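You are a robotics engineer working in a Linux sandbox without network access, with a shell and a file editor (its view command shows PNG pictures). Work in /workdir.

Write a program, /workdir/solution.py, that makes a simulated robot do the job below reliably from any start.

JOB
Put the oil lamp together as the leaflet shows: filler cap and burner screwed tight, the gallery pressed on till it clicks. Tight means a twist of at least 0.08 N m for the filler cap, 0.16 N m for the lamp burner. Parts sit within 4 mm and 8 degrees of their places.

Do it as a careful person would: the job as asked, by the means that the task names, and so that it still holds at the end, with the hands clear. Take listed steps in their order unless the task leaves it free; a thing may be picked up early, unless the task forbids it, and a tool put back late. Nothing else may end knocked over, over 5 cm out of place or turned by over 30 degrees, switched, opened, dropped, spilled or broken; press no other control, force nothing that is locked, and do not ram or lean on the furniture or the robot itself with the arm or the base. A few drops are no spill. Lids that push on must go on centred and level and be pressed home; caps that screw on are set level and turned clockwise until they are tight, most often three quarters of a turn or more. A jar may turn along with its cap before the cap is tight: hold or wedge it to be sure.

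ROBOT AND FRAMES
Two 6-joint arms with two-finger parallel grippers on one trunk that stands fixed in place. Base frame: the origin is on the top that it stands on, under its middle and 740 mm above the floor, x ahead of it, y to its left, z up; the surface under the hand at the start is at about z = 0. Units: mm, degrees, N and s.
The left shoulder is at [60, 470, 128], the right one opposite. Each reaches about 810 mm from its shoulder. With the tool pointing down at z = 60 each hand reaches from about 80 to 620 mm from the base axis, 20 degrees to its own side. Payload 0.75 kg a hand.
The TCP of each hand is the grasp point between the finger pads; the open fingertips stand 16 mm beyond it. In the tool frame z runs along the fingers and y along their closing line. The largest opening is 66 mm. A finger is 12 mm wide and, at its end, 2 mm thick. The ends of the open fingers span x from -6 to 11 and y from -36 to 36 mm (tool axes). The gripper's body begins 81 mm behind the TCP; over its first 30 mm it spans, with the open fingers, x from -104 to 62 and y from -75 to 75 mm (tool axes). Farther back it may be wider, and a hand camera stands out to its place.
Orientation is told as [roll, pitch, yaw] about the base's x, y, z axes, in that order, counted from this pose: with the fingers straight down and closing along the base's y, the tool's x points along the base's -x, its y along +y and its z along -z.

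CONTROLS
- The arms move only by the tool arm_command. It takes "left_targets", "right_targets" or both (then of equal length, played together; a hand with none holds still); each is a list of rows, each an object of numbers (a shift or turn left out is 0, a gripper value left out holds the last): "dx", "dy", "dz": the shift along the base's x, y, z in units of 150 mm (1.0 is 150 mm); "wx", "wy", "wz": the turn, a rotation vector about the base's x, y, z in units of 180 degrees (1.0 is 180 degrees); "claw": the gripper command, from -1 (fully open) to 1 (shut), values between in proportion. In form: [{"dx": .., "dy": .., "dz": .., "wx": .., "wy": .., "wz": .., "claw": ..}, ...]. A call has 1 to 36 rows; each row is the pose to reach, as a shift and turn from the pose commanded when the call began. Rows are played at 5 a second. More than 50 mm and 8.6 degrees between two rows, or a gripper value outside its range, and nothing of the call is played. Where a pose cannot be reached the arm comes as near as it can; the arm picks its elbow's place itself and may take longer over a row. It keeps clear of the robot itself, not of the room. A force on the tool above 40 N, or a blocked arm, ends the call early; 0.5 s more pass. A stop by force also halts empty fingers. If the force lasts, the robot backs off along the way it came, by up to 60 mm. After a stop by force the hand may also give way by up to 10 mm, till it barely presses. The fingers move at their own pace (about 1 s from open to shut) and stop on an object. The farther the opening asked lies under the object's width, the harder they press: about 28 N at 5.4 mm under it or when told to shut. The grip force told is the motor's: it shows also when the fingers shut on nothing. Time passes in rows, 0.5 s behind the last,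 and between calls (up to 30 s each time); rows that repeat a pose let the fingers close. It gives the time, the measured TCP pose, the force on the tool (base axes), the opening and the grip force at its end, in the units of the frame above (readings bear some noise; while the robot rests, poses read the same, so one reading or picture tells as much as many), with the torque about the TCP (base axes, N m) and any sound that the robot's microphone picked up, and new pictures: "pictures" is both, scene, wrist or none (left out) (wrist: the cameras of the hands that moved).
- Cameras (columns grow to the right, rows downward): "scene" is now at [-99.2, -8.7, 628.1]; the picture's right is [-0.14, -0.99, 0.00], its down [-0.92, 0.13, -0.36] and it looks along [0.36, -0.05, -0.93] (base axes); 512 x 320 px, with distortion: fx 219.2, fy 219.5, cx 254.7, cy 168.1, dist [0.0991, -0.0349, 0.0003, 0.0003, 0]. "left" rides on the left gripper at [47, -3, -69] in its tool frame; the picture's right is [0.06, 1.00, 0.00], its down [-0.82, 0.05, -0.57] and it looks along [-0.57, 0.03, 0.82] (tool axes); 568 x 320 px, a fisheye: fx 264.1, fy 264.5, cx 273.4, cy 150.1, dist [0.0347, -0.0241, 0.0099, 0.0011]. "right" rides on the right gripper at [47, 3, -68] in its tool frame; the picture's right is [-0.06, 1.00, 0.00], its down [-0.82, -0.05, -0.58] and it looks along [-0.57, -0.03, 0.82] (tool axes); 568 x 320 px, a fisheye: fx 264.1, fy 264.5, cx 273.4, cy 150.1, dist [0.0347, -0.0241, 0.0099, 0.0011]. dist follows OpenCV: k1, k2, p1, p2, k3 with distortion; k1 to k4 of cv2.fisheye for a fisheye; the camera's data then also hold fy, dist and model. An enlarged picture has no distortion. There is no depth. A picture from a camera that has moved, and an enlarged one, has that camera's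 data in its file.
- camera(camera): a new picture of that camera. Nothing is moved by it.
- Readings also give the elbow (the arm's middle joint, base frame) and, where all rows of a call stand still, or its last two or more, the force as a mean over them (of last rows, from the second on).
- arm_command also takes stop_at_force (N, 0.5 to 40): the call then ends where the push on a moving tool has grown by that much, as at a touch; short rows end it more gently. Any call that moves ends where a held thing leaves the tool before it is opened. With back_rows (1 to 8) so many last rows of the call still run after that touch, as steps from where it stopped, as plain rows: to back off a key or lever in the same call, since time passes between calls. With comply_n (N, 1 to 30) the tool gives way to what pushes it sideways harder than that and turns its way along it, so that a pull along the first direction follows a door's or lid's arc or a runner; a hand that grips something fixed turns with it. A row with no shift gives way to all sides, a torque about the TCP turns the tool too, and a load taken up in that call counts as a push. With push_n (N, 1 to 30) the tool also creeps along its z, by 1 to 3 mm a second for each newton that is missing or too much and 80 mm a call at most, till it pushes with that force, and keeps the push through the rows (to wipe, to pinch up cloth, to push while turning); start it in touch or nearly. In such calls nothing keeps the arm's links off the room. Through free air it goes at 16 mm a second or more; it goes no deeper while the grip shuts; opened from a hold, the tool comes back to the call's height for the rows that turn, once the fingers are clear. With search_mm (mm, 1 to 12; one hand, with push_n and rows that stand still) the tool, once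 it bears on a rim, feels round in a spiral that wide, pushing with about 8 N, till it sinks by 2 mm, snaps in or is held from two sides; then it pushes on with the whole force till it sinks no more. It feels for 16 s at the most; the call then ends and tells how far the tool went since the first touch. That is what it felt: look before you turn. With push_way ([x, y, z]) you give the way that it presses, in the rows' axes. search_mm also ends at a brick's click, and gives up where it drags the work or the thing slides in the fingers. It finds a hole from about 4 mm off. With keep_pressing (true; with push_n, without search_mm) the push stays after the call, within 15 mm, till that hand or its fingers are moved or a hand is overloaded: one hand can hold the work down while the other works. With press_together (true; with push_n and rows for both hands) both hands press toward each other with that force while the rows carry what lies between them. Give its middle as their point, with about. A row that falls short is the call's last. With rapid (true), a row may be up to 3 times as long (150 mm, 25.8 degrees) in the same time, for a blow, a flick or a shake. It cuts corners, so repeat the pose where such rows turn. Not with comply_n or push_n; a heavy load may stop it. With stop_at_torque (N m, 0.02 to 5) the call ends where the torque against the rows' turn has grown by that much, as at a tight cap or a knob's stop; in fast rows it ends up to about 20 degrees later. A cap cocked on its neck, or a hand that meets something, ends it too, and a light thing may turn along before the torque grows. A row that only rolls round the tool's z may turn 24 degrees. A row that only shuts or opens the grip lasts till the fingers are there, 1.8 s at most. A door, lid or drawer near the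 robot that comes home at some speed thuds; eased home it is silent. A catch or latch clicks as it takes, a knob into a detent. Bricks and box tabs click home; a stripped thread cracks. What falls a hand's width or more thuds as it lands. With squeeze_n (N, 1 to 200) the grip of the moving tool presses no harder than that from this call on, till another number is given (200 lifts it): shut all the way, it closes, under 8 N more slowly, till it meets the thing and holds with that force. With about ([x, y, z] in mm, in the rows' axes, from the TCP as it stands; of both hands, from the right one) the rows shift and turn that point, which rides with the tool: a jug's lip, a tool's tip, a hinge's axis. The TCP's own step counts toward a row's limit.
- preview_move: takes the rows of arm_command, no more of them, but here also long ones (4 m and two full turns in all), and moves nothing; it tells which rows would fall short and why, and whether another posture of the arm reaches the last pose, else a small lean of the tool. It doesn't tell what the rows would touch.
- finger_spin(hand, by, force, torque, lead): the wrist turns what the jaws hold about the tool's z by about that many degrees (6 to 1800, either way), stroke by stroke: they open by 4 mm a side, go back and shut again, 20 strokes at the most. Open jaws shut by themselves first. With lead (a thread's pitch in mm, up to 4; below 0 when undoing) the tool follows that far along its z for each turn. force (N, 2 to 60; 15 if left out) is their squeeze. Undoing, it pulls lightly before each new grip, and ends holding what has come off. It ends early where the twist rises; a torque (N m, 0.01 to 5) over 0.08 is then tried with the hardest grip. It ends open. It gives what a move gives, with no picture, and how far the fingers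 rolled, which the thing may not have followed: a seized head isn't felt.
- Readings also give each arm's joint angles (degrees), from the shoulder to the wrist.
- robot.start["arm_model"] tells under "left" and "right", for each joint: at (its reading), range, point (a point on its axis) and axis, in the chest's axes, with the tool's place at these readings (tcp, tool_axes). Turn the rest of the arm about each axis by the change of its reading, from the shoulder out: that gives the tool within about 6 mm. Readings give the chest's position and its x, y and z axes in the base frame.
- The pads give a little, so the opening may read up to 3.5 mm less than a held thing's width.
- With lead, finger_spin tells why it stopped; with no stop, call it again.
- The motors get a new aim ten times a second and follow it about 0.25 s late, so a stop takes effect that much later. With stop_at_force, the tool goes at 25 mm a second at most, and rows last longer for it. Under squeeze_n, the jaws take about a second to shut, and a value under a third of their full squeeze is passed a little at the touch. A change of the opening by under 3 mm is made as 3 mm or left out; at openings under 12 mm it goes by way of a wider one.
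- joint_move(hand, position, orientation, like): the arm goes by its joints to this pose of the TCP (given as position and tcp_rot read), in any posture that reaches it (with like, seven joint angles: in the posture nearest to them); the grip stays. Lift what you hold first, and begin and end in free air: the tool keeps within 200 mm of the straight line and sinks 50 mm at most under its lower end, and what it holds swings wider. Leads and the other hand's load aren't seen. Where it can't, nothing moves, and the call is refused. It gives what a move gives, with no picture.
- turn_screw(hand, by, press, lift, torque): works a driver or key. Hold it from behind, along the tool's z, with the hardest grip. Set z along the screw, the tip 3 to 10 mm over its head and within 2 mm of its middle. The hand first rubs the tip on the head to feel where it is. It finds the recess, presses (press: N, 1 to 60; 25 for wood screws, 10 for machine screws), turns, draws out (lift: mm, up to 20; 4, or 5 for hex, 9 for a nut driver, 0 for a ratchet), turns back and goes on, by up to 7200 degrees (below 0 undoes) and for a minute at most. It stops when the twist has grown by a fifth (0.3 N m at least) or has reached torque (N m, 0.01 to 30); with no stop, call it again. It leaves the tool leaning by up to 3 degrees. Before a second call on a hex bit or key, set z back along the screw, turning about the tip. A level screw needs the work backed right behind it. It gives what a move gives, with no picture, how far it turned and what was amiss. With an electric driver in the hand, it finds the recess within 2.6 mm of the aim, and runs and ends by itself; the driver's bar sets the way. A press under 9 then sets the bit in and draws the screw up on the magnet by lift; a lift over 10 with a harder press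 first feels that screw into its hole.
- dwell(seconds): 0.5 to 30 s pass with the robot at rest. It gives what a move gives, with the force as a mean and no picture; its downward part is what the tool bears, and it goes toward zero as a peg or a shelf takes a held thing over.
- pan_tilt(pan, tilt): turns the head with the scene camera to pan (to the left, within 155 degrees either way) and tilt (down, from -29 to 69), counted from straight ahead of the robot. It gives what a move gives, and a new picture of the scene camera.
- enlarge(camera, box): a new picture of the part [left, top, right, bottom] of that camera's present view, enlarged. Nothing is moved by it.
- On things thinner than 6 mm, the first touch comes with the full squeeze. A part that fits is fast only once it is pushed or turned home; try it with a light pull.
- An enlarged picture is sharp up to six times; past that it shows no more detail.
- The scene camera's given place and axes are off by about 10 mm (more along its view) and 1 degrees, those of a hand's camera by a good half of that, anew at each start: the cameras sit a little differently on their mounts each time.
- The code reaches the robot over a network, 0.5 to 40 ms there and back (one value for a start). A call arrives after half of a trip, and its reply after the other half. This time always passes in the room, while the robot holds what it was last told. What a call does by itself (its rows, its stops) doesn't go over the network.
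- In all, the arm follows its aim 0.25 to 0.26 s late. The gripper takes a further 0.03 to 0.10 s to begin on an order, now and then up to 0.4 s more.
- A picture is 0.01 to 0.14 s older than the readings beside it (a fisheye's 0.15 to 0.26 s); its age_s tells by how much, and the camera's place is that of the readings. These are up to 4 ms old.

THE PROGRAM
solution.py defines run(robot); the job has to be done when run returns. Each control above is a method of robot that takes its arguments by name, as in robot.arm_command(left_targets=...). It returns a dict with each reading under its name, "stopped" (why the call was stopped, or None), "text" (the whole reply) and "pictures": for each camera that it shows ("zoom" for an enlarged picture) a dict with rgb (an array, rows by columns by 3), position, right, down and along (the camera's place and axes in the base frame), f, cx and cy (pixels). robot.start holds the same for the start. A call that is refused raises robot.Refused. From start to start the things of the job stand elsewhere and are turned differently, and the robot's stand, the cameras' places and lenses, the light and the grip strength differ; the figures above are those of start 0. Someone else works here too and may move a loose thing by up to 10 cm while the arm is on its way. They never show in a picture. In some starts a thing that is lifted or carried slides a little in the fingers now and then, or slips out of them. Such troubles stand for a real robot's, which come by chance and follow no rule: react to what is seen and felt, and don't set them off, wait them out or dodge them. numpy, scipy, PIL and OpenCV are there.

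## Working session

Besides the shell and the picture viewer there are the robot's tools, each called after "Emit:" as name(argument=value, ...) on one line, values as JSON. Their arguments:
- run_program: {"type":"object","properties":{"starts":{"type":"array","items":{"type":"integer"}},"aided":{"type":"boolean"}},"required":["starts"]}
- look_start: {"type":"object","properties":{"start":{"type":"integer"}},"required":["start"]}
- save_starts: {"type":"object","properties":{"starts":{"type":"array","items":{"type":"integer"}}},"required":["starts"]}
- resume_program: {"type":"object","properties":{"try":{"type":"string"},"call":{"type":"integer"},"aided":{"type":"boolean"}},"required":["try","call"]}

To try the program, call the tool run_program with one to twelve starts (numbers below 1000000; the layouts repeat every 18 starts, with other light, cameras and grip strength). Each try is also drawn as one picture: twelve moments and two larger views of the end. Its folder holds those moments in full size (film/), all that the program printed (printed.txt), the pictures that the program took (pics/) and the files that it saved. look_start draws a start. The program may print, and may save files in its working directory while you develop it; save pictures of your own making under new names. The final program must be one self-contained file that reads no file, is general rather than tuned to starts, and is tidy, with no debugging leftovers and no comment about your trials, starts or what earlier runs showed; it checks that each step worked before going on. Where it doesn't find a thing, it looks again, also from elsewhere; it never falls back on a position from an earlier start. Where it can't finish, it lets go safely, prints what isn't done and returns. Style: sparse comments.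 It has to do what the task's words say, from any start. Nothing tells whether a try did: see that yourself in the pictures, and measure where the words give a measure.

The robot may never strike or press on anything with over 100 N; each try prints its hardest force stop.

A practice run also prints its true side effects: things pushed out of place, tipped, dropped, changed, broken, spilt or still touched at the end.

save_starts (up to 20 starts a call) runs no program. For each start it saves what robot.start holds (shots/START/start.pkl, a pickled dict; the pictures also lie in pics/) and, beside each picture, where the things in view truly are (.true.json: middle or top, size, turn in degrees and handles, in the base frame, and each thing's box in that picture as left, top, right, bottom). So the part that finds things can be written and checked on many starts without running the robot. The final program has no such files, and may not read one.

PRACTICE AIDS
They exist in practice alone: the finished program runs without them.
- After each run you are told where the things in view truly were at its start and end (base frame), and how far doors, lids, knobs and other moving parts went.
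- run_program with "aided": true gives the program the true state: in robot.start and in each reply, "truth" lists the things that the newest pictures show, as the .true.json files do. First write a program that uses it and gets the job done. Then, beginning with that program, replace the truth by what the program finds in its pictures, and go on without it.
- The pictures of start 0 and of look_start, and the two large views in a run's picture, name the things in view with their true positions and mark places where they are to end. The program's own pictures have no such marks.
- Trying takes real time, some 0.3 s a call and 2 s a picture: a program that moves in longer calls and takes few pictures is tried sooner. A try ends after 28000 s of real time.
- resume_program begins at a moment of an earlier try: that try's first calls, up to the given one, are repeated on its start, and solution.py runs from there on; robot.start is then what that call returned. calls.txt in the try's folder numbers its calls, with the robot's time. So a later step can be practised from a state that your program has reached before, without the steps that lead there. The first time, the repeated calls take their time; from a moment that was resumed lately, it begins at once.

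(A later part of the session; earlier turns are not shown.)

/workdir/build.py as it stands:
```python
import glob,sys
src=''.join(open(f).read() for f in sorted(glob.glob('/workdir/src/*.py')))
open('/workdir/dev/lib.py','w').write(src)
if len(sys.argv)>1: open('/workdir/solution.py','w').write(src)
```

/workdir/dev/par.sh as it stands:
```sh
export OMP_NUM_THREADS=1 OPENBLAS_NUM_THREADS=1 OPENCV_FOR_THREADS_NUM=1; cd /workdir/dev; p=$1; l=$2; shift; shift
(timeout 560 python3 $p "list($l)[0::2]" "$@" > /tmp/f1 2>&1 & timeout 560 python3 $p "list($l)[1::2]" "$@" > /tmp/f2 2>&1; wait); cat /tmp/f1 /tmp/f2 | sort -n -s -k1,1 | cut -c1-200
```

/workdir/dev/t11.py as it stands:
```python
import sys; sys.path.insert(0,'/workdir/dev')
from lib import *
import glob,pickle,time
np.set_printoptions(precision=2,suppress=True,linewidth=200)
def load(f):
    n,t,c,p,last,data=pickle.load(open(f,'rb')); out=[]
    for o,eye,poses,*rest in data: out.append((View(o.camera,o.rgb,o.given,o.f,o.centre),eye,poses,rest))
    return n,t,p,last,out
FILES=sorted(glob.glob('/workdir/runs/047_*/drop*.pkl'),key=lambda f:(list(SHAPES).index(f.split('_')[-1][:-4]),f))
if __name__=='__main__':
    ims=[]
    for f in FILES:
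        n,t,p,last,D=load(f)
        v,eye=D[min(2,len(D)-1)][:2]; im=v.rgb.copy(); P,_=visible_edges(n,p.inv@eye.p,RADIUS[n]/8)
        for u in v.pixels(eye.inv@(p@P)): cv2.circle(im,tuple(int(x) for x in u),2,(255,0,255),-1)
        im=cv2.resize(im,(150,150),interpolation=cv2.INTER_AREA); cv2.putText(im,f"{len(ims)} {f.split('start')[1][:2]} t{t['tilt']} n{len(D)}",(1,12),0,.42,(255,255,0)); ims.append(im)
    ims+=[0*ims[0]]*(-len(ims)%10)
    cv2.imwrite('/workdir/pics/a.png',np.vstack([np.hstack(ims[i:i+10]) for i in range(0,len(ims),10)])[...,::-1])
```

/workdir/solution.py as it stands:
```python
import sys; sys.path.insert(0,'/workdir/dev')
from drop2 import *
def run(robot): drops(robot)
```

```bash
cd /workdir && cat src/70_moves.py
```

```text
# ---------------------------------------------------------------- picking up and putting down

Plan = namedtuple("Plan", "hand grip target")
YAWS = np.arange(-180, 180, 15.0)
STAND_OFF, LIFT = 55.0, 30.0
RAISING_TILTS = (66, 62, 70, 58, 50, 44, -44, -50, -54)
TIPPING_TILTS = (-135, -128, -140, -120, 135, 128)


def hold(name, tilt):
    return FROM_THE_FOOT.get(name, GRIPS[name]) if abs(tilt) > 100 else GRIPS[name]


def grip_pose(name, yaw, tilt):
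    """The tool's pose in the frame of the part that it holds."""
    R, grip = tool_axes(yaw, tilt), hold(name, tilt)
    cos, sin = heading(tilt)[:2]
    corner = (14.5 - grip.depth) * (max(cos, 0) - 1) + max(8.3 * sin, -3 * sin)
    return Pose(Z * (grip.height + corner) - R @ (Z * grip.depth), R)


def backed(tool, distance):
    return tool.shifted(-distance * tool.axis)


def loose_opening(name, tilt=0):
    return min(FULL_OPEN, hold(name, tilt).width + 14) if name in GRIPS else 0.0


def spun(pose):
    return [pose @ Pose(R=about(2, yaw)) for yaw in YAWS]


def laid_out(name, pose, spots):
    """A lying pose, moved to the first of these spots and turned every way."""
    middle = pose @ (Z * GRIPS[name].height) * [1, 1, 0]
    return [pose.turned(about(2, yaw), middle).shifted(spot - middle) for spot in spots[:20] for yaw in YAWS[::2]]


def indifferent(plan):
    return 0.0


class Moves(Finding):
    def __init__(self, robot):
        super().__init__(robot)
        self.snags = {hand: [] for hand in SIDES}
        self.origin, self.width = None, 0.0

    def seat(self, name):
        return self.pose(SEATS[name].on) @ Pose(SEATS[name].at)

    def lying(self, name):
        return 30 < angle(self.pose(name).axis, Z) < 150

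    def inverted(self, name):
        return angle(self.pose(name).axis, Z) >= 150

    def merits(self, hand, name, tools, rise, opening=None, patience=np.inf):
        """How well the hand can come, go and rise at these poses; less where it has failed before."""
        p, R = np.array([t.p for t in tools]), np.array([t.R for t in tools])
        stops = [p, p - R[..., 2] * STAND_OFF / 2, p - R[..., 2] * STAND_OFF, p + Z * rise]
        q = np.array([self.belief.joints(hand, at, R) for at in stops])
        room = slack(q).min(0)
        room[~(np.ptp(q, axis=0).max(1) < 70)] = -99
        clear = np.full(len(p), -99.0)
        if (room > 3).any():
            clear[room > 3] = np.min([self.room.clearance(hand, each[room > 3], opening or loose_opening(name),
                                                          skip=[name], tips=False, alone=True) for each in q], 0)
        stretch = np.nan_to_num(q[..., 2].min(0))
        snagged = np.zeros(len(p))
        for snag in self.snags[hand]:
            snagged += (np.linalg.norm(p - snag.p, axis=1) < 40) * ramp(np.einsum("nij,ij->n", R, snag.R), 2.7, 3)
        merit = room.clip(0, 20) / 20 + clear.clip(0, 20) / 10 + stretch.clip(0, 55) / 30 - snagged
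        return np.where((clear > 3) & (snagged < patience), merit, -np.inf)

    def grips(self, name, part, tilt):
        yaws = np.arange(-180, 180, 60.0) if name == "ring" else YAWS
        if 30 < angle(part.axis, Z) < 150:
            yaws = bearing(part.R.T @ Z) + np.array([0, 180, 14, -14, 166, -166])
        return [grip_pose(name, yaw, tilt) for yaw in yaws]

    def reach(self, hand, name, part, tilts, rise=LIFT):
        """The merit of the best grip on a part at this pose."""
        return max(self.merits(hand, name, [part @ grip for grip in self.grips(name, part, tilt)], rise).max()
                   for tilt in tilts)

    def gets_to(self, name, plan):
        start, goal = (self.joints(plan.hand, pose)
                       for pose in (parking(plan.hand), backed(self.pose(name) @ plan.grip, STAND_OFF)))
        return self.room.route(plan.hand, start, goal, FULL_OPEN, alone=True) is not None

    def first_reached(self, name, rated):
        """The best of these rated plans to which there is a clear way."""
        for _, plan in sorted(rated, key=lambda r: -r[0])[:40]:
            if self.gets_to(name, plan):
                return plan
        self.snags = {hand: [] for hand in SIDES}
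        raise Trouble(f"no way to reach the {name}")

    def handiest(self, name, grips, liking=indifferent):
        """The hand, and the one of these poses on a part, that suit best."""
        part, found = self.pose(name), []
        for hand, arm in self.arms.items():
            for grip, merit in zip(grips, self.merits(hand, name, [part @ grip for grip in grips], 0)):
                if merit > -np.inf:
                    plan = Plan(hand, grip, part)
                    found.append((merit + liking(plan) - np.abs(self.joints(hand, part @ grip) - arm.q).max() / 300, plan))
        return self.first_reached(name, found)

    def plans(self, name, targets, rise, tilts, liking):
        """Ways to take a part to one of the targets, the best first."""
        part, found = self.pose(name), []
        for hand in SIDES if targets else ():
            for rank, tilt in enumerate(tilts):
                grips, opening = self.grips(name, part, tilt), loose_opening(name, tilt)
                take = self.merits(hand, name, [part @ grip for grip in grips], LIFT, opening, patience=1.4)
                if take.max() == -np.inf:
                    continue
                ends = [target @ grip for target in targets for grip in self.grips(name, target, tilt)]
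                put = self.merits(hand, name, ends, rise, opening)
                starts = {i: self.joints(hand, part @ grips[i]) for i in np.argsort(-take)[:12] if take[i] > -np.inf}
                goals = {j: self.joints(hand, ends[j]) for j in np.argsort(-put)[:24] if put[j] > -np.inf}
                for i, j in product(starts, goals):
                    plan = Plan(hand, grips[i], ends[j] @ grips[i].inv)
                    turn = np.abs(goals[j] - starts[i]).max()
                    found.append((take[i] + put[j] + liking(plan) - 0.25 * rank - turn / 300, plan))
        return [plan for _, plan in sorted(found, key=lambda f: -f[0])]

    def choose(self, name, targets, rise, tilts, liking=indifferent):
        """The best plan with a clear way for the load."""
        part = self.pose(name)
        for plan in self.plans(name, targets, rise, tilts, liking)[:30]:
            start, goal = (self.joints(plan.hand, (pose @ plan.grip).shifted(Z * up))
                           for pose, up in ((part, self.lift(name)), (plan.target, rise)))
            load = [(name, plan.grip.inv)]
            if self.room.route(plan.hand, start, goal, GRIPS[name].width, load, alone=True) is not None \
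                    and self.gets_to(name, plan):
                return plan
        return None

    def sight(self, hand, name):
        """Look at a part that the hand is about to touch."""
        B, before = self.belief, self.pose(name)
        loose, turn = "stand" if B.on_lamp(name) else name, 3 * self.lying(name)
        B.doubt(loose, [1, 1, 0, 0, 0, 0] if B.on_lamp(name) else [2, 2, 0, 0, 0, turn])
        view = self.picture_of(hand, before @ part_balls(name)[:, :3], 20)
        if self.observe_anew(view, B.parts, name, [14, 14, turn, 3 * turn, 3 * turn, 4 * turn]).get(name, 0) < 0.45:
            self.lose(name, f"the {name} is not where it was")
        if norm(self.pose(name).p - before.p) > 12:
            raise Trouble(f"the {name} has shifted")

    def reach_for(self, name, plan, opening, run_up=18):
        """Bring the hand to a short way before its place on a part. Returns that place."""
        hand = plan.hand
        self.park(OTHER[hand])
        self.travel(hand, backed(self.pose(name) @ plan.grip, STAND_OFF), FULL_OPEN)
        if not self.belief.on_lamp(name) and self.refresh():
            raise Trouble("things have been moved")
        self.sight(hand, name)
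        goal = self.pose(name) @ plan.grip
        self.approach(hand, goal, goal.axis, run_up, opening=opening)
        self.sight(hand, name)
        return self.pose(name) @ plan.grip

    def lose(self, name, why):
        """Give up a step, and the belief of where a loose part is."""
        if not self.belief.on_lamp(name):
            self.belief.forget(name)
        raise Trouble(why)

    def shut(self, hand, name):
        """Shut the fingers on a part. Returns its pose in the tool's frame."""
        self.arms[hand].settle(0.0, squeeze_n=200)
        self.origin, self.width = self.pose(name), self.arms[hand].opening
        return self.pose(hand).inv @ self.origin

    def close_on(self, hand, name):
        B, held = self.belief, self.shut(hand, name)
        grip = hold(name, angle(held.axis, -Z))
        if abs(self.width + 1.5 - grip.width) > 3.5:
            self.lose(name, f"the fingers missed the {name}")
        middle = held @ (Z * grip.height)
        held = held.turned(swing(held.axis, held.axis * [1, 0, 1]), middle).shifted(-middle * Y)
        B.put(name, held, spread(held, middle, [0.8, 0.4, 0.8], [SWAY[name], 0.8, 0.8]), hand)

    def grasp(self, name, plan):
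        goal = self.reach_for(name, plan, loose_opening(name, angle(plan.grip.axis, -Z)))
        if self.creep(plan.hand, goal, goal.axis) > 4:
            self.lose(name, f"the fingers caught on the way to the {name}")
        self.close_on(plan.hand, name)

    def lift(self, name):
        """How far a part has to rise to be clear of the table, and of the lamp if it lies on or round that."""
        B, points = self.belief, self.pose(name) @ part_balls(name)[:, :3]
        aside = norm((points.mean(0) - self.pose("stand").p)[:2]) - RADIUS[name]
        tops = [self.pose(other).p[2] + HEIGHT[other] for other in B.parts if B.on_lamp(other) and RADIUS[other] > aside + 3]
        return max([LIFT] + [top + 10 - points[:, 2].min() for top in tops])

    def raise_held(self, hand, name):
        self.arms[hand].load = GRIPS[name].mass
        self.glide(hand, self.pose(hand).shifted(Z * self.lift(name)), 8)
        self.check_grip(hand, name)

    def take(self, name, plan):
        self.grasp(name, plan)
        self.raise_held(plan.hand, name)

    def grips_still(self, hand):
        return self.arms[hand].opening > max(2.5, self.width - 6.5)

    def check_grip(self, hand, name):
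        if not self.grips_still(hand):
            raise Trouble(f"the {name} slipped out")

    def look_at_held(self, view, name, names):
        """Update from a picture, allowing for the part having slid or swung in the fingers."""
        B = self.belief
        held = B.value[name]
        pinch = held @ (Z * hold(name, angle(held.axis, -Z)).height)
        B.doubt(name, spread(held, pinch, [0.8, 0.2, 0.8], [0.2 + SWAY[name] / 3, 1.5, 0.4]))
        return self.observe_anew(view, names, name, spread(held, pinch, [4, 0.4, 4], [2 + SWAY[name], 7, 1])).get(name, 0)

    def carry(self, name, targets, rise, liking=indifferent):
        """Carry a held part to hover over the target that suits its grip best. Returns that target."""
        hand, grip = self.belief.parent[name], self.belief.value[name].inv
        arm = self.arms[hand]
        self.park(OTHER[hand])
        goals = [self.joints(hand, (target @ grip).shifted(Z * rise)) for target in targets]
        merit = self.merits(hand, name, [target @ grip for target in targets], rise)
        for i in np.flatnonzero(merit > -np.inf):
            merit[i] += liking(Plan(hand, grip, targets[i])) - np.abs(goals[i] - arm.q).max() / 300
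        for i in np.argsort(-merit)[:min(12, (merit > -np.inf).sum())]:
            if self.room.route(hand, arm.q, goals[i], arm.opening, self.carried(hand)) is not None:
                self.travel(hand, goals[i])
                self.check_grip(hand, name)
                return targets[i]
        raise Trouble(f"no way to carry the {name}")

    def over(self, name, target, height):
        """The tool's pose that holds the part at this height over the target, unturned."""
        part = self.pose(name)
        return Pose(target.p + Z * height, swing(part.axis, target.axis) @ part.R) @ self.belief.value[name].inv

    def gap(self, name, target):
        """Sideways miss, height and tilt of a part against the target."""
        local = target.inv @ self.pose(name)
        return norm(local.p[:2]), local.p[2], angle(local.axis, Z)

    def let_go(self, hand):
        self.arms[hand].settle(min(FULL_OPEN, self.arms[hand].opening + 15))
        self.arms[hand].load = 0.0

    def back_off(self, hand):
        self.glide(hand, backed(self.pose(hand), STAND_OFF), 8)

    def set_down(self, name, targets):
        B, hand = self.belief, self.belief.parent[name]
        target = self.carry(name, targets, LIFT)
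        self.look_at_held(self.picture_of(hand, self.pose(name) @ part_balls(name)[:, :3]), name, B.parts)
        self.approach(hand, self.over(name, target, 0), -Z, 8)
        self.creep(hand, self.over(name, target, -2.5), -Z, B.value[name].p)
        self.check_grip(hand, name)
        pose = self.pose(name)
        self.let_go(hand)
        B.put(name, Pose(np.r_[pose.p[:2], target.p[2]], swing(pose.axis, target.axis) @ pose.R),
              [2, 2, 0.5, 1, 1, 4] if self.lying(name) else [1.5, 1.5, 0.01, 0.01, 0.01, 2])
        self.back_off(hand)

    def spots(self, name):
        """Bare places on the table, the roomy and near ones first."""
        grid = np.array([(x, y, 0) for x in range(90, 540, 30) for y in range(-330, 331, 30)], float)
        free = self.room.free(grid, name) - RADIUS[name]
        order = np.argsort(np.linalg.norm(grid - self.pose(name).p, axis=1) / 12 - free.clip(0, 70))
        found = []
        for spot in grid[order[free[order] > 25]]:
            if all(norm(spot - other) > 50 for other in found):
                found.append(spot)
        return found

    def put_aside(self, name):
        """Stand a held part on the table, or else put it back where it was taken from."""
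        try:
            self.set_down(name, [pose for spot in self.spots(name)[:8] for pose in spun(Pose(spot))])
        except Trouble:
            if not self.belief.holder(name) or not self.grips_still(self.belief.holder(name)):
                raise
            self.set_down(name, [self.origin])

    def relay(self, name, tilts, rise):
        """Bring a part one step nearer to standing where a hand can take it to its seat."""
        part, spots = self.pose(name), self.spots(name)
        hands = [hand for hand in SIDES if self.reach(hand, name, self.seat(name), tilts, rise) > -np.inf]
        if not hands:
            raise Trouble(f"no hand reaches the {name}'s place")
        ways = [([Pose(spot) for spot in spots], RAISING_TILTS if self.lying(name) else LEANS, hands, tilts[:1])]
        if self.inverted(name):
            ways = [(laid_out(name, rest, spots), TIPPING_TILTS, SIDES, (62, 46)) for rest in rests(name)
                    if abs(rest.axis[2]) < 0.6]
        elif self.lying(name):
            lying = laid_out(name, part, spots)
            turning = angle(part.axis, Z) + np.array([-10, 0, -20, 10, -30, 20, 30, -40, 40, 50])
            ways.append((lying, turning, SIDES, (62, 46)))
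            if all(self.reach(hand, name, part, turning[:1]) <= 3 for hand in SIDES):
                ways.append((lying, turning, SIDES, turning[:1]))
        for poses, now, hands, then in ways:
            suited = (pose for pose in poses
                      if self.roomy(name, pose) and any(self.reach(hand, name, pose, then) > 3 for hand in hands))
            for batch in iter(lambda: list(islice(suited, 12)), []):
                plan = self.choose(name, batch, LIFT, now)
                if plan is not None:
                    self.take(name, plan)
                    return self.set_down(name, spun(plan.target) if plan.target.axis[2] > 0.99 else [plan.target])
        self.move_clear(name)

    def roomy(self, name, pose):
        return self.room.free(pose @ part_balls(name)[:, :3] * [1, 1, 0], name).min() > 12

    def pinches(self, name):
        """Any holds on a fallen part that will do to move it, by the opening that they need."""
        part, found = self.pose(name), {}
        outline = np.vstack([np.linspace(s.a, s.b, 30).reshape(-1, 2) for s in SHAPES[name]])
        for height in np.linspace(0.1, 0.9, 9) * HEIGHT[name]:
            across = 2 * outline[np.abs(outline[:, 1] - height) < 7, 0].max()
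            for yaw, tilt in product(YAWS, (0, 20, -20, 40, 55)):
                R = tool_axes(yaw, tilt)
                askew = abs(R[:, 1] @ part.axis)
                width = across if askew < 0.27 else askew * HEIGHT[name] + 2 * RADIUS[name] * np.sqrt(1 - askew ** 2)
                if width < 56 and (askew < 0.27 or abs(height - HEIGHT[name] / 2) < 1):
                    tool = Pose(part @ (Z * height) - 8 * R[:, 2], R)
                    lowest = min((tool @ np.array([x, 0, 14.5]))[2] for x in (-3, 8.5))
                    opening = min(FULL_OPEN, 5 * round(width / 5) + 12)
                    found.setdefault(opening, []).append(part.inv @ tool.shifted(Z * max(0, 2.5 - lowest)))
        return found

    def move_clear(self, name):
        """Take a part that no proper grip gets at in any way, and put it down in the open."""
        B, part, pinches, found = self.belief, self.pose(name), self.pinches(name), []
        middle = Z * HEIGHT[name] / 2
        for (opening, grips), hand in product(pinches.items(), SIDES):
            merits = self.merits(hand, name, [part @ grip for grip in grips], self.lift(name), opening, patience=1.4)
            found += [(merit - norm(grip.p - middle) / 60 - opening / 40 - abs(grip.R[2, 1]), Plan(hand, grip, part))
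                      for merit, grip in zip(merits, grips) if merit > -np.inf]
        plan = self.first_reached(name, found)
        resting = part.shifted(-Z * (part @ part_balls(name)[:, :3])[:, 2].min())
        targets = [pose for pose in laid_out(name, resting, self.spots(name)[:8]) if self.roomy(name, pose)]
        goal = self.reach_for(name, plan, next(opening for opening in pinches if plan.grip in pinches[opening]))
        self.creep(plan.hand, goal, goal.axis)
        held = self.shut(plan.hand, name)
        if not self.grips_still(plan.hand):
            self.lose(name, f"the fingers missed the {name}")
        B.put(name, held, spread(held, 0, [2, 2, 2], [5, 5, 5]), plan.hand)
        self.raise_held(plan.hand, name)
        self.set_down(name, targets)
        B.forget(name)
        self.retrieve(name)
```

```bash
cd /workdir && cat src/75_fit.py src/35_parts.py
```

```text
# ---------------------------------------------------------------- fitting and screwing

Screw = namedtuple("Screw", "twist press")
SCREWS = {"cap": Screw(0.08, 3), "burner": Screw(0.16, 12)}
WRIST_DRAG = 0.05
FINGERTIP = np.array([3.5, 0, 14.5])


class Fitting(Moves):
    def liking(self, name):
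        """What else speaks for a plan: room to turn a screw, or a filler that is easy to get at."""
        def winding(plan):
            return min(SIDES[plan.hand] * self.joints(plan.hand, plan.target @ plan.grip)[5], 0) / 100

        def filler(plan):
            at = plan.target @ np.array(SEATS["cap"].at)
            return -min(max(self.span(hand, at), 460) / 30 + detour[hand] for hand in SIDES)

        if name == "font":
            detour = {hand: 2 * (self.reach(hand, "cap", self.pose("cap"), (0,)) == -np.inf) for hand in SIDES}
            return filler
        return winding if name in SCREWS else indifferent

    def fetch(self, name):
        """Pick a part up so that it can go on its seat."""
        tilts, rise = (0,) if name in SCREWS else GRIPS[name].tilts, SEATS[name].clear + 20
        for _ in range(5):
            self.refresh()
            now = tilts
            if self.lying(name) or self.inverted(name):
                now = () if self.inverted(name) or name in SCREWS or name in MARKS else RAISING_TILTS[::-1]
            elif name in MARKS:
                self.mark(name)
            plan = self.choose(name, [self.seat(name)], rise, now, self.liking(name))
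            if plan is not None:
                return self.take(name, plan)
            self.relay(name, tilts, rise)
        raise Trouble(f"no way to take the {name}")

    def look_at_joint(self, camera, name):
        """Enlarge the place where a part meets its seat. Returns the share of the part's edges found."""
        B, part, seat = self.belief, self.pose(name), self.seat(name)
        radius = 30 if name == "ring" else RADIUS[name]
        rim = np.array([radius * heading(a) for a in range(0, 360, 30)])
        points = np.vstack([part @ rim, part @ (rim + Z * min(HEIGHT[name], 60)), seat @ (rim - Z * 5)])
        B.doubt("stand", [0.3, 0.3, 0, 0, 0, 0])
        if B.on_lamp("font"):
            B.doubt("font", [0.3, 0.3, 0, 0, 0, 0.3])
        view, names = self.picture_of(camera, points, 14), [n for n in B.parts if n == name or B.on_lamp(n)]
        if name == "chimney" and camera == B.holder(name):
            # Seen end on, the glass has no edges that can be told from the lamp's behind it.
            return self.observe(view, [n for n in names if n != name]).get("gallery", 0)
        if B.holder(name):
            return self.look_at_held(view, name, names)
        return self.observe(view, names).get(name, 0)

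    def watch(self, hand, name):
        """Bring the free hand to see the joint from the side that the working hand's camera judges worst."""
        other, point = OTHER[hand], self.seat(name) @ (Z * (SEATS[name].entry + 8))
        ray = unit((point - self.eye(hand).p) * [1, 1, 0])
        return self.viewpoint(other, point, 140 + RADIUS[name], lambda s: s[:, 2] + np.abs(np.cross(s, ray)[:, 2]))

    def insert(self, name):
        """Carry a held part over its seat, measure from two sides how it stands there, and lower it."""
        hand, seat = self.belief.parent[name], SEATS[name]
        self.carry(name, spun(self.seat(name)), seat.clear + 20, self.liking(name))
        self.look_at_joint(hand, name)
        cameras = (hand, OTHER[hand]) if self.watch(hand, name) else (hand,)

        def measure():
            self.check_grip(hand, name)
            if max([self.look_at_joint(camera, name) for camera in cameras]) < 0.4:
                raise Trouble(f"cannot make out the {name} in the fingers")

        if seat.clear > seat.entry:
            self.approach(hand, self.over(name, self.seat(name), seat.clear), -Z, 12)
            measure()
        aside = np.zeros(3)
        for _ in range(4):
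            self.approach(hand, self.over(name, self.seat(name), seat.entry).shifted(aside), -Z, 12)
            measure()
            self.creep(hand, self.over(name, self.seat(name), -3).shifted(aside), -Z, self.belief.value[name].p)
            measure()
            miss = self.pose(name).p - self.seat(name).p
            if self.gap(name, self.seat(name))[1] <= seat.rest:
                return
            # It has caught on a rim: aim a little the other way, and after that round about.
            aside = seat.play * unit(about(2, 120) @ aside if aside.any() else -miss * [1, 1, 0])
            self.arms[hand].settle()
            self.glide(hand, self.pose(hand).shifted(Z * max(5, seat.entry + 12 - miss[2])), 6)
        raise Trouble(f"the {name} caught on the way down")

    def release(self, hand, name):
        """Let go of a part that sits on its seat."""
        local = self.pose(SEATS[name].on).inv @ self.pose(name)
        self.let_go(hand)
        at = np.r_[SEATS[name].at[:2], local.p[2]]
        self.belief.put(name, Pose(at, swing(local.axis, Z) @ local.R), [0.2, 0.2, 1, 0.3, 0.3, 1], SEATS[name].on)

    def twist(self, hand):
        return -float(self.arms[hand].reading("torque") @ self.arms[hand].pose.axis)

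    def roll_room(self, hand, name):
        """How far the wrist is free to roll clockwise, and back."""
        arm = self.arms[hand]
        room = []
        for way in (-arm.side, arm.side):
            q = arm.q + np.arange(5, 350, 5.0)[:, None] * way * np.eye(6)[5]
            free = (np.abs(q[:, 5]) < 167) & (
                self.room.clearance(hand, q, loose_opening(name), skip=[name], tips=False) > 3)
            room.append(5.0 * np.argmin(free))
        return room

    def regrip(self, hand, name):
        """Open, roll back, and take the part again on its axis."""
        arm = self.arms[hand]
        self.release(hand, name)
        self.park(OTHER[hand])
        back = self.roll_room(hand, name)[1]
        for _ in range(2 if back else 0):
            arm.roll(-back / 2, 20)
        grip = grip_pose(name, bearing(-(self.pose(name).inv @ self.pose(hand)).R[:, 0]), 0)
        self.approach(hand, self.pose(name) @ grip, -Z, 8)
        if self.look_at_joint(hand, name) < 0.35:
            raise Trouble(f"the {name} is not on its thread")
        self.creep(hand, self.pose(name) @ grip, -Z)
        self.close_on(hand, name)

    def press(self, hand, force):
        arm, step = self.arms[hand], 0.5
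        for _ in range(10):
            arm.send([np.r_[-Z * step, 0, 0, 0]] * 5)
            missing = force - arm.reading("wrist_force")[2]
            if missing < 1:
                return
            step = np.clip(missing / 1.5, 1, 5)

    def stroke(self, hand, name):
        """Turn the held part clockwise as far as the wrist goes. Returns whether its twist rose."""
        arm, span = self.arms[hand], self.roll_room(hand, name)[0] - 25
        for _ in range(2 if span > 0 else 0):
            self.press(hand, SCREWS[name].press)
            stopped = arm.roll(span / 2, 8, stop_at_torque=0.12)
            if stopped:
                return "torque" in stopped
        return False

    def tighten(self, hand, name, extra):
        """Turn on in small plain steps, since a stop lets the wrist spring back. Returns the twist borne."""
        arm, screw, most = self.arms[hand], SCREWS[name], 0.0
        self.press(hand, screw.press + extra)
        start = arm.pose.p
        for _ in range(5):
            arm.roll(5, 2.5)
            self.link.call("dwell", seconds=0.5)
            most = max(most, self.twist(hand) - WRIST_DRAG)
            if most > screw.twist + 0.07 or norm((arm.pose.p - start)[:2]) > 2.5:
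                break
            if arm.reading("wrist_force")[2] < screw.press + extra - 3:
                self.press(hand, screw.press + extra)
        print(f"The {name} bore a twist of {most:.2f} N m.")
        return most

    def screw(self, name):
        """Screw a part on, till it has borne its twist in two grips running. Returns the hand."""
        B = self.belief
        if not B.holder(name):
            self.grasp(name, self.handiest(name, self.grips(name, self.pose(name), 0), self.liking(name)))
        hand, firm, weak = B.parent[name], 0, 0
        self.arms[hand].load = 0.0
        if name == "burner":
            B.ignored.add("cap")
            B.marked.discard("font")
        try:
            if angle(self.pose(hand).axis, -Z) > 3 or norm(B.value[name].p[:2]) > 2.5:
                self.regrip(hand, name)
            for _ in range(16):
                if firm or self.stroke(hand, name):
                    bore = self.tighten(hand, name, min(2 * weak, 6)) > SCREWS[name].twist + (0.04 if weak < 3 else 0.01)
                    firm, weak = (firm + 1, weak) if bore else (0, weak + 1)
                if firm == 2:
                    return hand
                self.regrip(hand, name)
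            raise Trouble(f"the {name} does not get tight")
        finally:
            if B.holder(name):
                self.release(hand, name)

    def snap(self, name):
        """Press the gallery down by its inner shoulder with both fingertips, till it clicks. Returns the hand."""
        shoulder = Z * SEATS["chimney"].at[2]
        grips = [Pose(shoulder - R @ FINGERTIP, R) for yaw in YAWS for tilt in (0, 12) for R in [tool_axes(yaw, tilt)]]
        plan = self.handiest(name, grips, lambda plan: -angle(plan.grip.axis, -Z) / 15)
        hand, arm = plan.hand, self.arms[plan.hand]
        goal = self.reach_for(name, plan, 27.5, 34)
        if self.creep(hand, goal.shifted(-3 * Z), -Z, FINGERTIP) > 7:
            raise Trouble(f"the fingertips caught on the way into the {name}")
        for _ in range(16):
            if "snap" in self.link.heard or arm.reading("wrist_force")[2] > 36 or arm.send([np.r_[-3 * Z, 0, 0, 0]]):
                break
        arm.settle()
        return hand


# ---------------------------------------------------------------- the parts

FILLER = Lathe([(0, 41), (11.5, 41), (11.5, 42.8), (7.3, 42.8), (7.3, 50), (6.3, 51), (5.3, 51), (5.3, 50.8),
                (0, 50.8)], at=(50, 0, 0))
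SPOKES = Lines(*[[r * heading(a) + s * heading(a + 90) + 3.3 * Z for r in (23, 51)]
                 for a in (0, 120, 240) for s in (-2.5, 2.5)])
MARKS = {"font": FILLER, "ring": SPOKES}
SHAPES = {
    "stand": [Lathe([(0, 0), (80, 0), (80, 5), (72.8, 11), (72, 26), (68.7, 26), (67, 10), (0, 10)])],
    "font": [Lathe([(0, 0), (62, 0), (66, 2.2), (66, 35), (64.8, 38), (19, 45), (19, 60), (14.3, 60), (14.3, 44),
                    (0, 44)])],
    "cap": [Lathe([(7.6, 0), (12.4, 0), (12.4, 13), (6, 14.5), (0, 15), (0, 8), (7.6, 8)])],
    "burner": [Lathe([(0, 0), (12.5, 0), (13.8, 1.5), (13.8, 8), (21.8, 8), (21.8, 24), (16, 24), (16, 42),
                      (14.6, 43.5), (7.6, 43.5), (7.6, 67), (6.7, 68), (5, 68), (4.5, 50), (0, 50)])],
    "ring": [Lathe([(52, 0), (63, 0), (63, 12.3), (61.3, 12.3), (59.7, 3.3), (52, 3.3)]),
             Lathe([(16.5, 0), (21.1, 0), (21.1, 10), (16.5, 10)])],
    "wick": [Lathe([(8, 0), (11.1, 0), (11.1, 24.5), (10.5, 25.7), (8, 25.7)])],
    "spreader": [Lathe([(0, 0), (3, 0), (4, 1), (4, 18), (7, 18), (7, 31), (9.5, 31), (9.5, 32.5), (0, 32.5)])],
    "gallery": [Lathe([(16, 0), (23.5, 0), (24.6, 5), (25.4, 10), (25.7, 28), (24, 28), (22.5, 17), (22, 13.2),
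                       (12.4, 13.2), (12.4, 10), (16, 10)])],
    "chimney": [Lathe([(19, 0), (21.6, 0), (21.6, 22), (25.1, 39.5), (25.1, 55), (17.6, 93), (17.6, 150),
                       (15, 150), (15, 93), (22.5, 55), (22.5, 39.5), (19, 22)], glass=True)],
    "shade": [Lathe([(55.7, 0), (58.4, 0), (58.4, 12), (57.7, 23), (56.2, 31), (51.4, 43.5), (47.2, 52), (42, 60),
                     (35.3, 65.5), (30, 69.5), (30, 88), (27, 88), (27, 68), (50, 42)])],
}
RADIUS = {name: max(s.a[:, 0].max() for s in shapes if isinstance(s, Lathe)) for name, shapes in SHAPES.items()}
HEIGHT = {name: max(s.a[:, 1].max() for s in shapes if isinstance(s, Lathe)) for name, shapes in SHAPES.items()}

# Where the fingers hold it (height on the part, depth on the tool), its width there, the tool's tilts, its mass.
Grip = namedtuple("Grip", "height depth width tilts mass")
LEANS = (0, 10, -10, 20, -20, 30, 40)
GRIPS = {
    "font": Grip(54, 9, 38, LEANS[:6], 0.3),
    "cap": Grip(9, 10.5, 24.8, LEANS, 0.02),
    "burner": Grip(35, 8, 31.2, LEANS, 0.1),
    "ring": Grip(6, 11, 42.2, LEANS[:6], 0.08),
    "wick": Grip(17, 6, 22.2, LEANS, 0.0),
    "spreader": Grip(30, 7, 19, LEANS, 0.01),
    "gallery": Grip(19, 6, 51.2, LEANS, 0.04),
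    "chimney": Grip(125, 0, 35.2, (30, 20, 40, 10, 50, 0, 60, -20), 0.06),
    "shade": Grip(80, 5, 60, (60, 55, 65, 70), 0.2),
}
# Degrees by which a part may sit cocked between the pads; the spreader is held by a thin disc.
SWAY = {name: 6.0 if name == "spreader" else 0.6 for name in GRIPS}
FROM_THE_FOOT = {"burner": Grip(16, 11.5, 43.6, (), 0.1), "cap": Grip(5.7, 10.5, 24.8, (), 0.02),
                 "spreader": Grip(21, 9, 14, (), 0.01)}

# In the leaflet's order: what it goes on and where; how far above that it is clear of the lamp,
# first meets a close fit, and rests at most before it is screwed or pressed home; its play there.
Seat = namedtuple("Seat", "on at clear entry rest play")
SEATS = {
    "font": Seat("stand", (0, 0, 10), 16, 16, 3, 1.5),
    "cap": Seat("font", (50, 0, 43), 17, 8, 7.2, 0.8),
    "burner": Seat("font", (0, 0, 52), 12, 8, 6.6, 0.8),
    "ring": Seat("burner", (0, 0, 24), 44, 19.5, 2.5, 0.8),
    "wick": Seat("burner", (0, 0, 43.5), 24.5, 24.5, 2.5, 0.7),
    "spreader": Seat("burner", (0, 0, 50), 19, 18, 2.5, 0.7),
    "gallery": Seat("burner", (0, 0, 34), 49, 39, 4.5, 0.8),
    "chimney": Seat("gallery", (0, 0, 13.2), 36, 15, 3, 1.3),
    "shade": Seat("ring", (0, 0, 3.3), 170, 9, 3, 1.3),
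}
```

```bash
cd /workdir && python3 build.py && cat dev/t12.py && time bash dev/par.sh t12.py 'range(50)'
```

```text
from t11 import *
class A: opening=66
def belief(D):
    B=Belief.__new__(Belief); poses=D[-1][2]; B.arms={}; B.value=dict(poses); B.parent={n:None for n in poses}; B.marked=set(D[-1][3][5][1]); return B
def trial(i,views=(1,3,5),away=0):
    n,t,p,last,D=load(FILES[i]); B=belief(D); room=Room(B); S=Search(n,room); t0=time.time()
    for k in views:
        v,eye,poses,_=D[k]; B.value=dict(poses); B.eye=lambda *a,eye=eye:eye; sc=Scan(v,eye)
        for m in B.parts:
            if (eye.inv@B.pose(m).p)[2]>HEIGHT[m]: sc.explain(m,B.pose(m))
        S.add(sc)
    c=p@S.middle; pt=c+np.random.default_rng(i).uniform(-40,40,3)+away*X; sc,q=S.best(pt,100)
    e=S.scores(np.r_[c,p.axis][None],S.size/100,1)[0]; an=angle(p.axis,q.axis); an=min(an,180-an) if n=='wick' else an
    d=norm(q@S.middle-c)
    print(f"{i} {n[:3]} t{t['tilt']} d{d:.1f} a{an:.0f} s{sc:.2f} true{e:.2f} {time.time()-t0:.0f}s",'BAD' if d>4 or an>8 else '',flush=True)
if __name__=='__main__':
    for i in eval(sys.argv[1]): trial(i,*map(eval,sys.argv[2:]))
0 fon t16 d0.4 a0 s1.52 true1.50 12s 
1 fon t13 d1.2 a0 s1.28 true1.17 12s 
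2 fon t17 d0.6 a0 s1.48 true1.45 11s 
3 fon t14 d0.8 a0 s1.45 true1.40 15s 
4 fon t0 d1.5 a0 s1.36 true1.23 13s 
5 fon t15 d0.8 a1 s1.31 true1.23 12s 
6 fon t0 d1.6 a1 s1.38 true1.29 11s 
7 fon t0 d1.2 a1 s1.41 true1.33 12s 
8 cap t0 d1.8 a4 s1.57 true1.09 8s 
9 cap t180 d0.9 a2 s1.63 true1.48 8s 
10 cap t180 d0.5 a1 s1.64 true1.57 9s 
11 cap t34 d1.8 a4 s1.40 true1.19 9s 
12 cap t6 d0.9 a4 s1.03 true0.92 9s 
13 cap t180 d0.7 a1 s1.61 true1.49 8s 
14 cap t0 d0.2 a2 s1.50 true1.42 9s 
15 cap t180 d1.1 a6 s1.39 true1.23 8s 
16 bur t109 d1.2 a1 s1.20 true0.96 8s 
17 bur t109 d1.0 a2 s1.16 true0.99 8s 
18 bur t109 d1.8 a1 s1.04 true0.87 4s 
19 bur t109 d1.3 a0 s1.08 true0.98 6s 
20 bur t109 d1.2 a1 s1.18 true0.95 8s 
21 bur t109 d3.9 a2 s0.87 true0.44 7s 
22 bur t109 d1.5 a1 s1.23 true1.02 8s 
23 rin t0 d0.5 a1 s1.56 true1.51 11s 
24 rin t26 d0.8 a0 s1.47 true1.40 12s 
25 rin t28 d2.4 a1 s1.58 true1.37 13s 
26 rin t13 d1.9 a1 s1.46 true1.33 11s 
27 rin t25 d0.6 a0 s1.52 true1.46 12s 
28 wic t180 d0.4 a2 s1.19 true0.93 8s 
29 wic t140 d1.5 a1 s0.94 true0.74 9s 
30 wic t90 d0.9 a2 s0.96 true0.86 8s 
31 wic t1 d1.4 a3 s1.24 true1.12 9s 
32 wic t90 d2.1 a3 s1.18 true0.97 8s 
33 spr t79 d1.5 a1 s0.76 true0.61 8s 
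34 spr t79 d2.9 a2 s0.63 true0.56 5s 
35 spr t79 d3.5 a3 s0.45 true0.49 8s 
36 spr t79 d1.5 a3 s0.69 true0.52 8s 
37 spr t79 d1.9 a5 s0.53 true0.38 8s 
38 gal t0 d1.0 a1 s1.59 true1.54 6s 
39 gal t8 d0.3 a1 s1.32 true1.28 9s 
40 gal t180 d0.7 a2 s1.57 true1.49 9s 
41 gal t6 d0.9 a4 s1.26 true1.21 7s 
42 chi t95 d0.8 a0 s0.76 true0.75 14s 
43 chi t95 d0.7 a1 s0.80 true0.76 14s 
44 chi t95 d1.0 a0 s0.76 true0.73 16s 
45 chi t95 d1.3 a0 s0.67 true0.66 15s 
46 sha t116 d1.1 a0 s1.24 true1.14 12s 
47 sha t116 d1.1 a0 s1.42 true1.16 12s 
48 sha t116 d1.4 a0 s1.49 true1.38 12s 
49 sha t14 d1.9 a0 s1.17 true1.12 13s 
real	4m23.233s
user	8m3.490s
sys	0m13.149s
```

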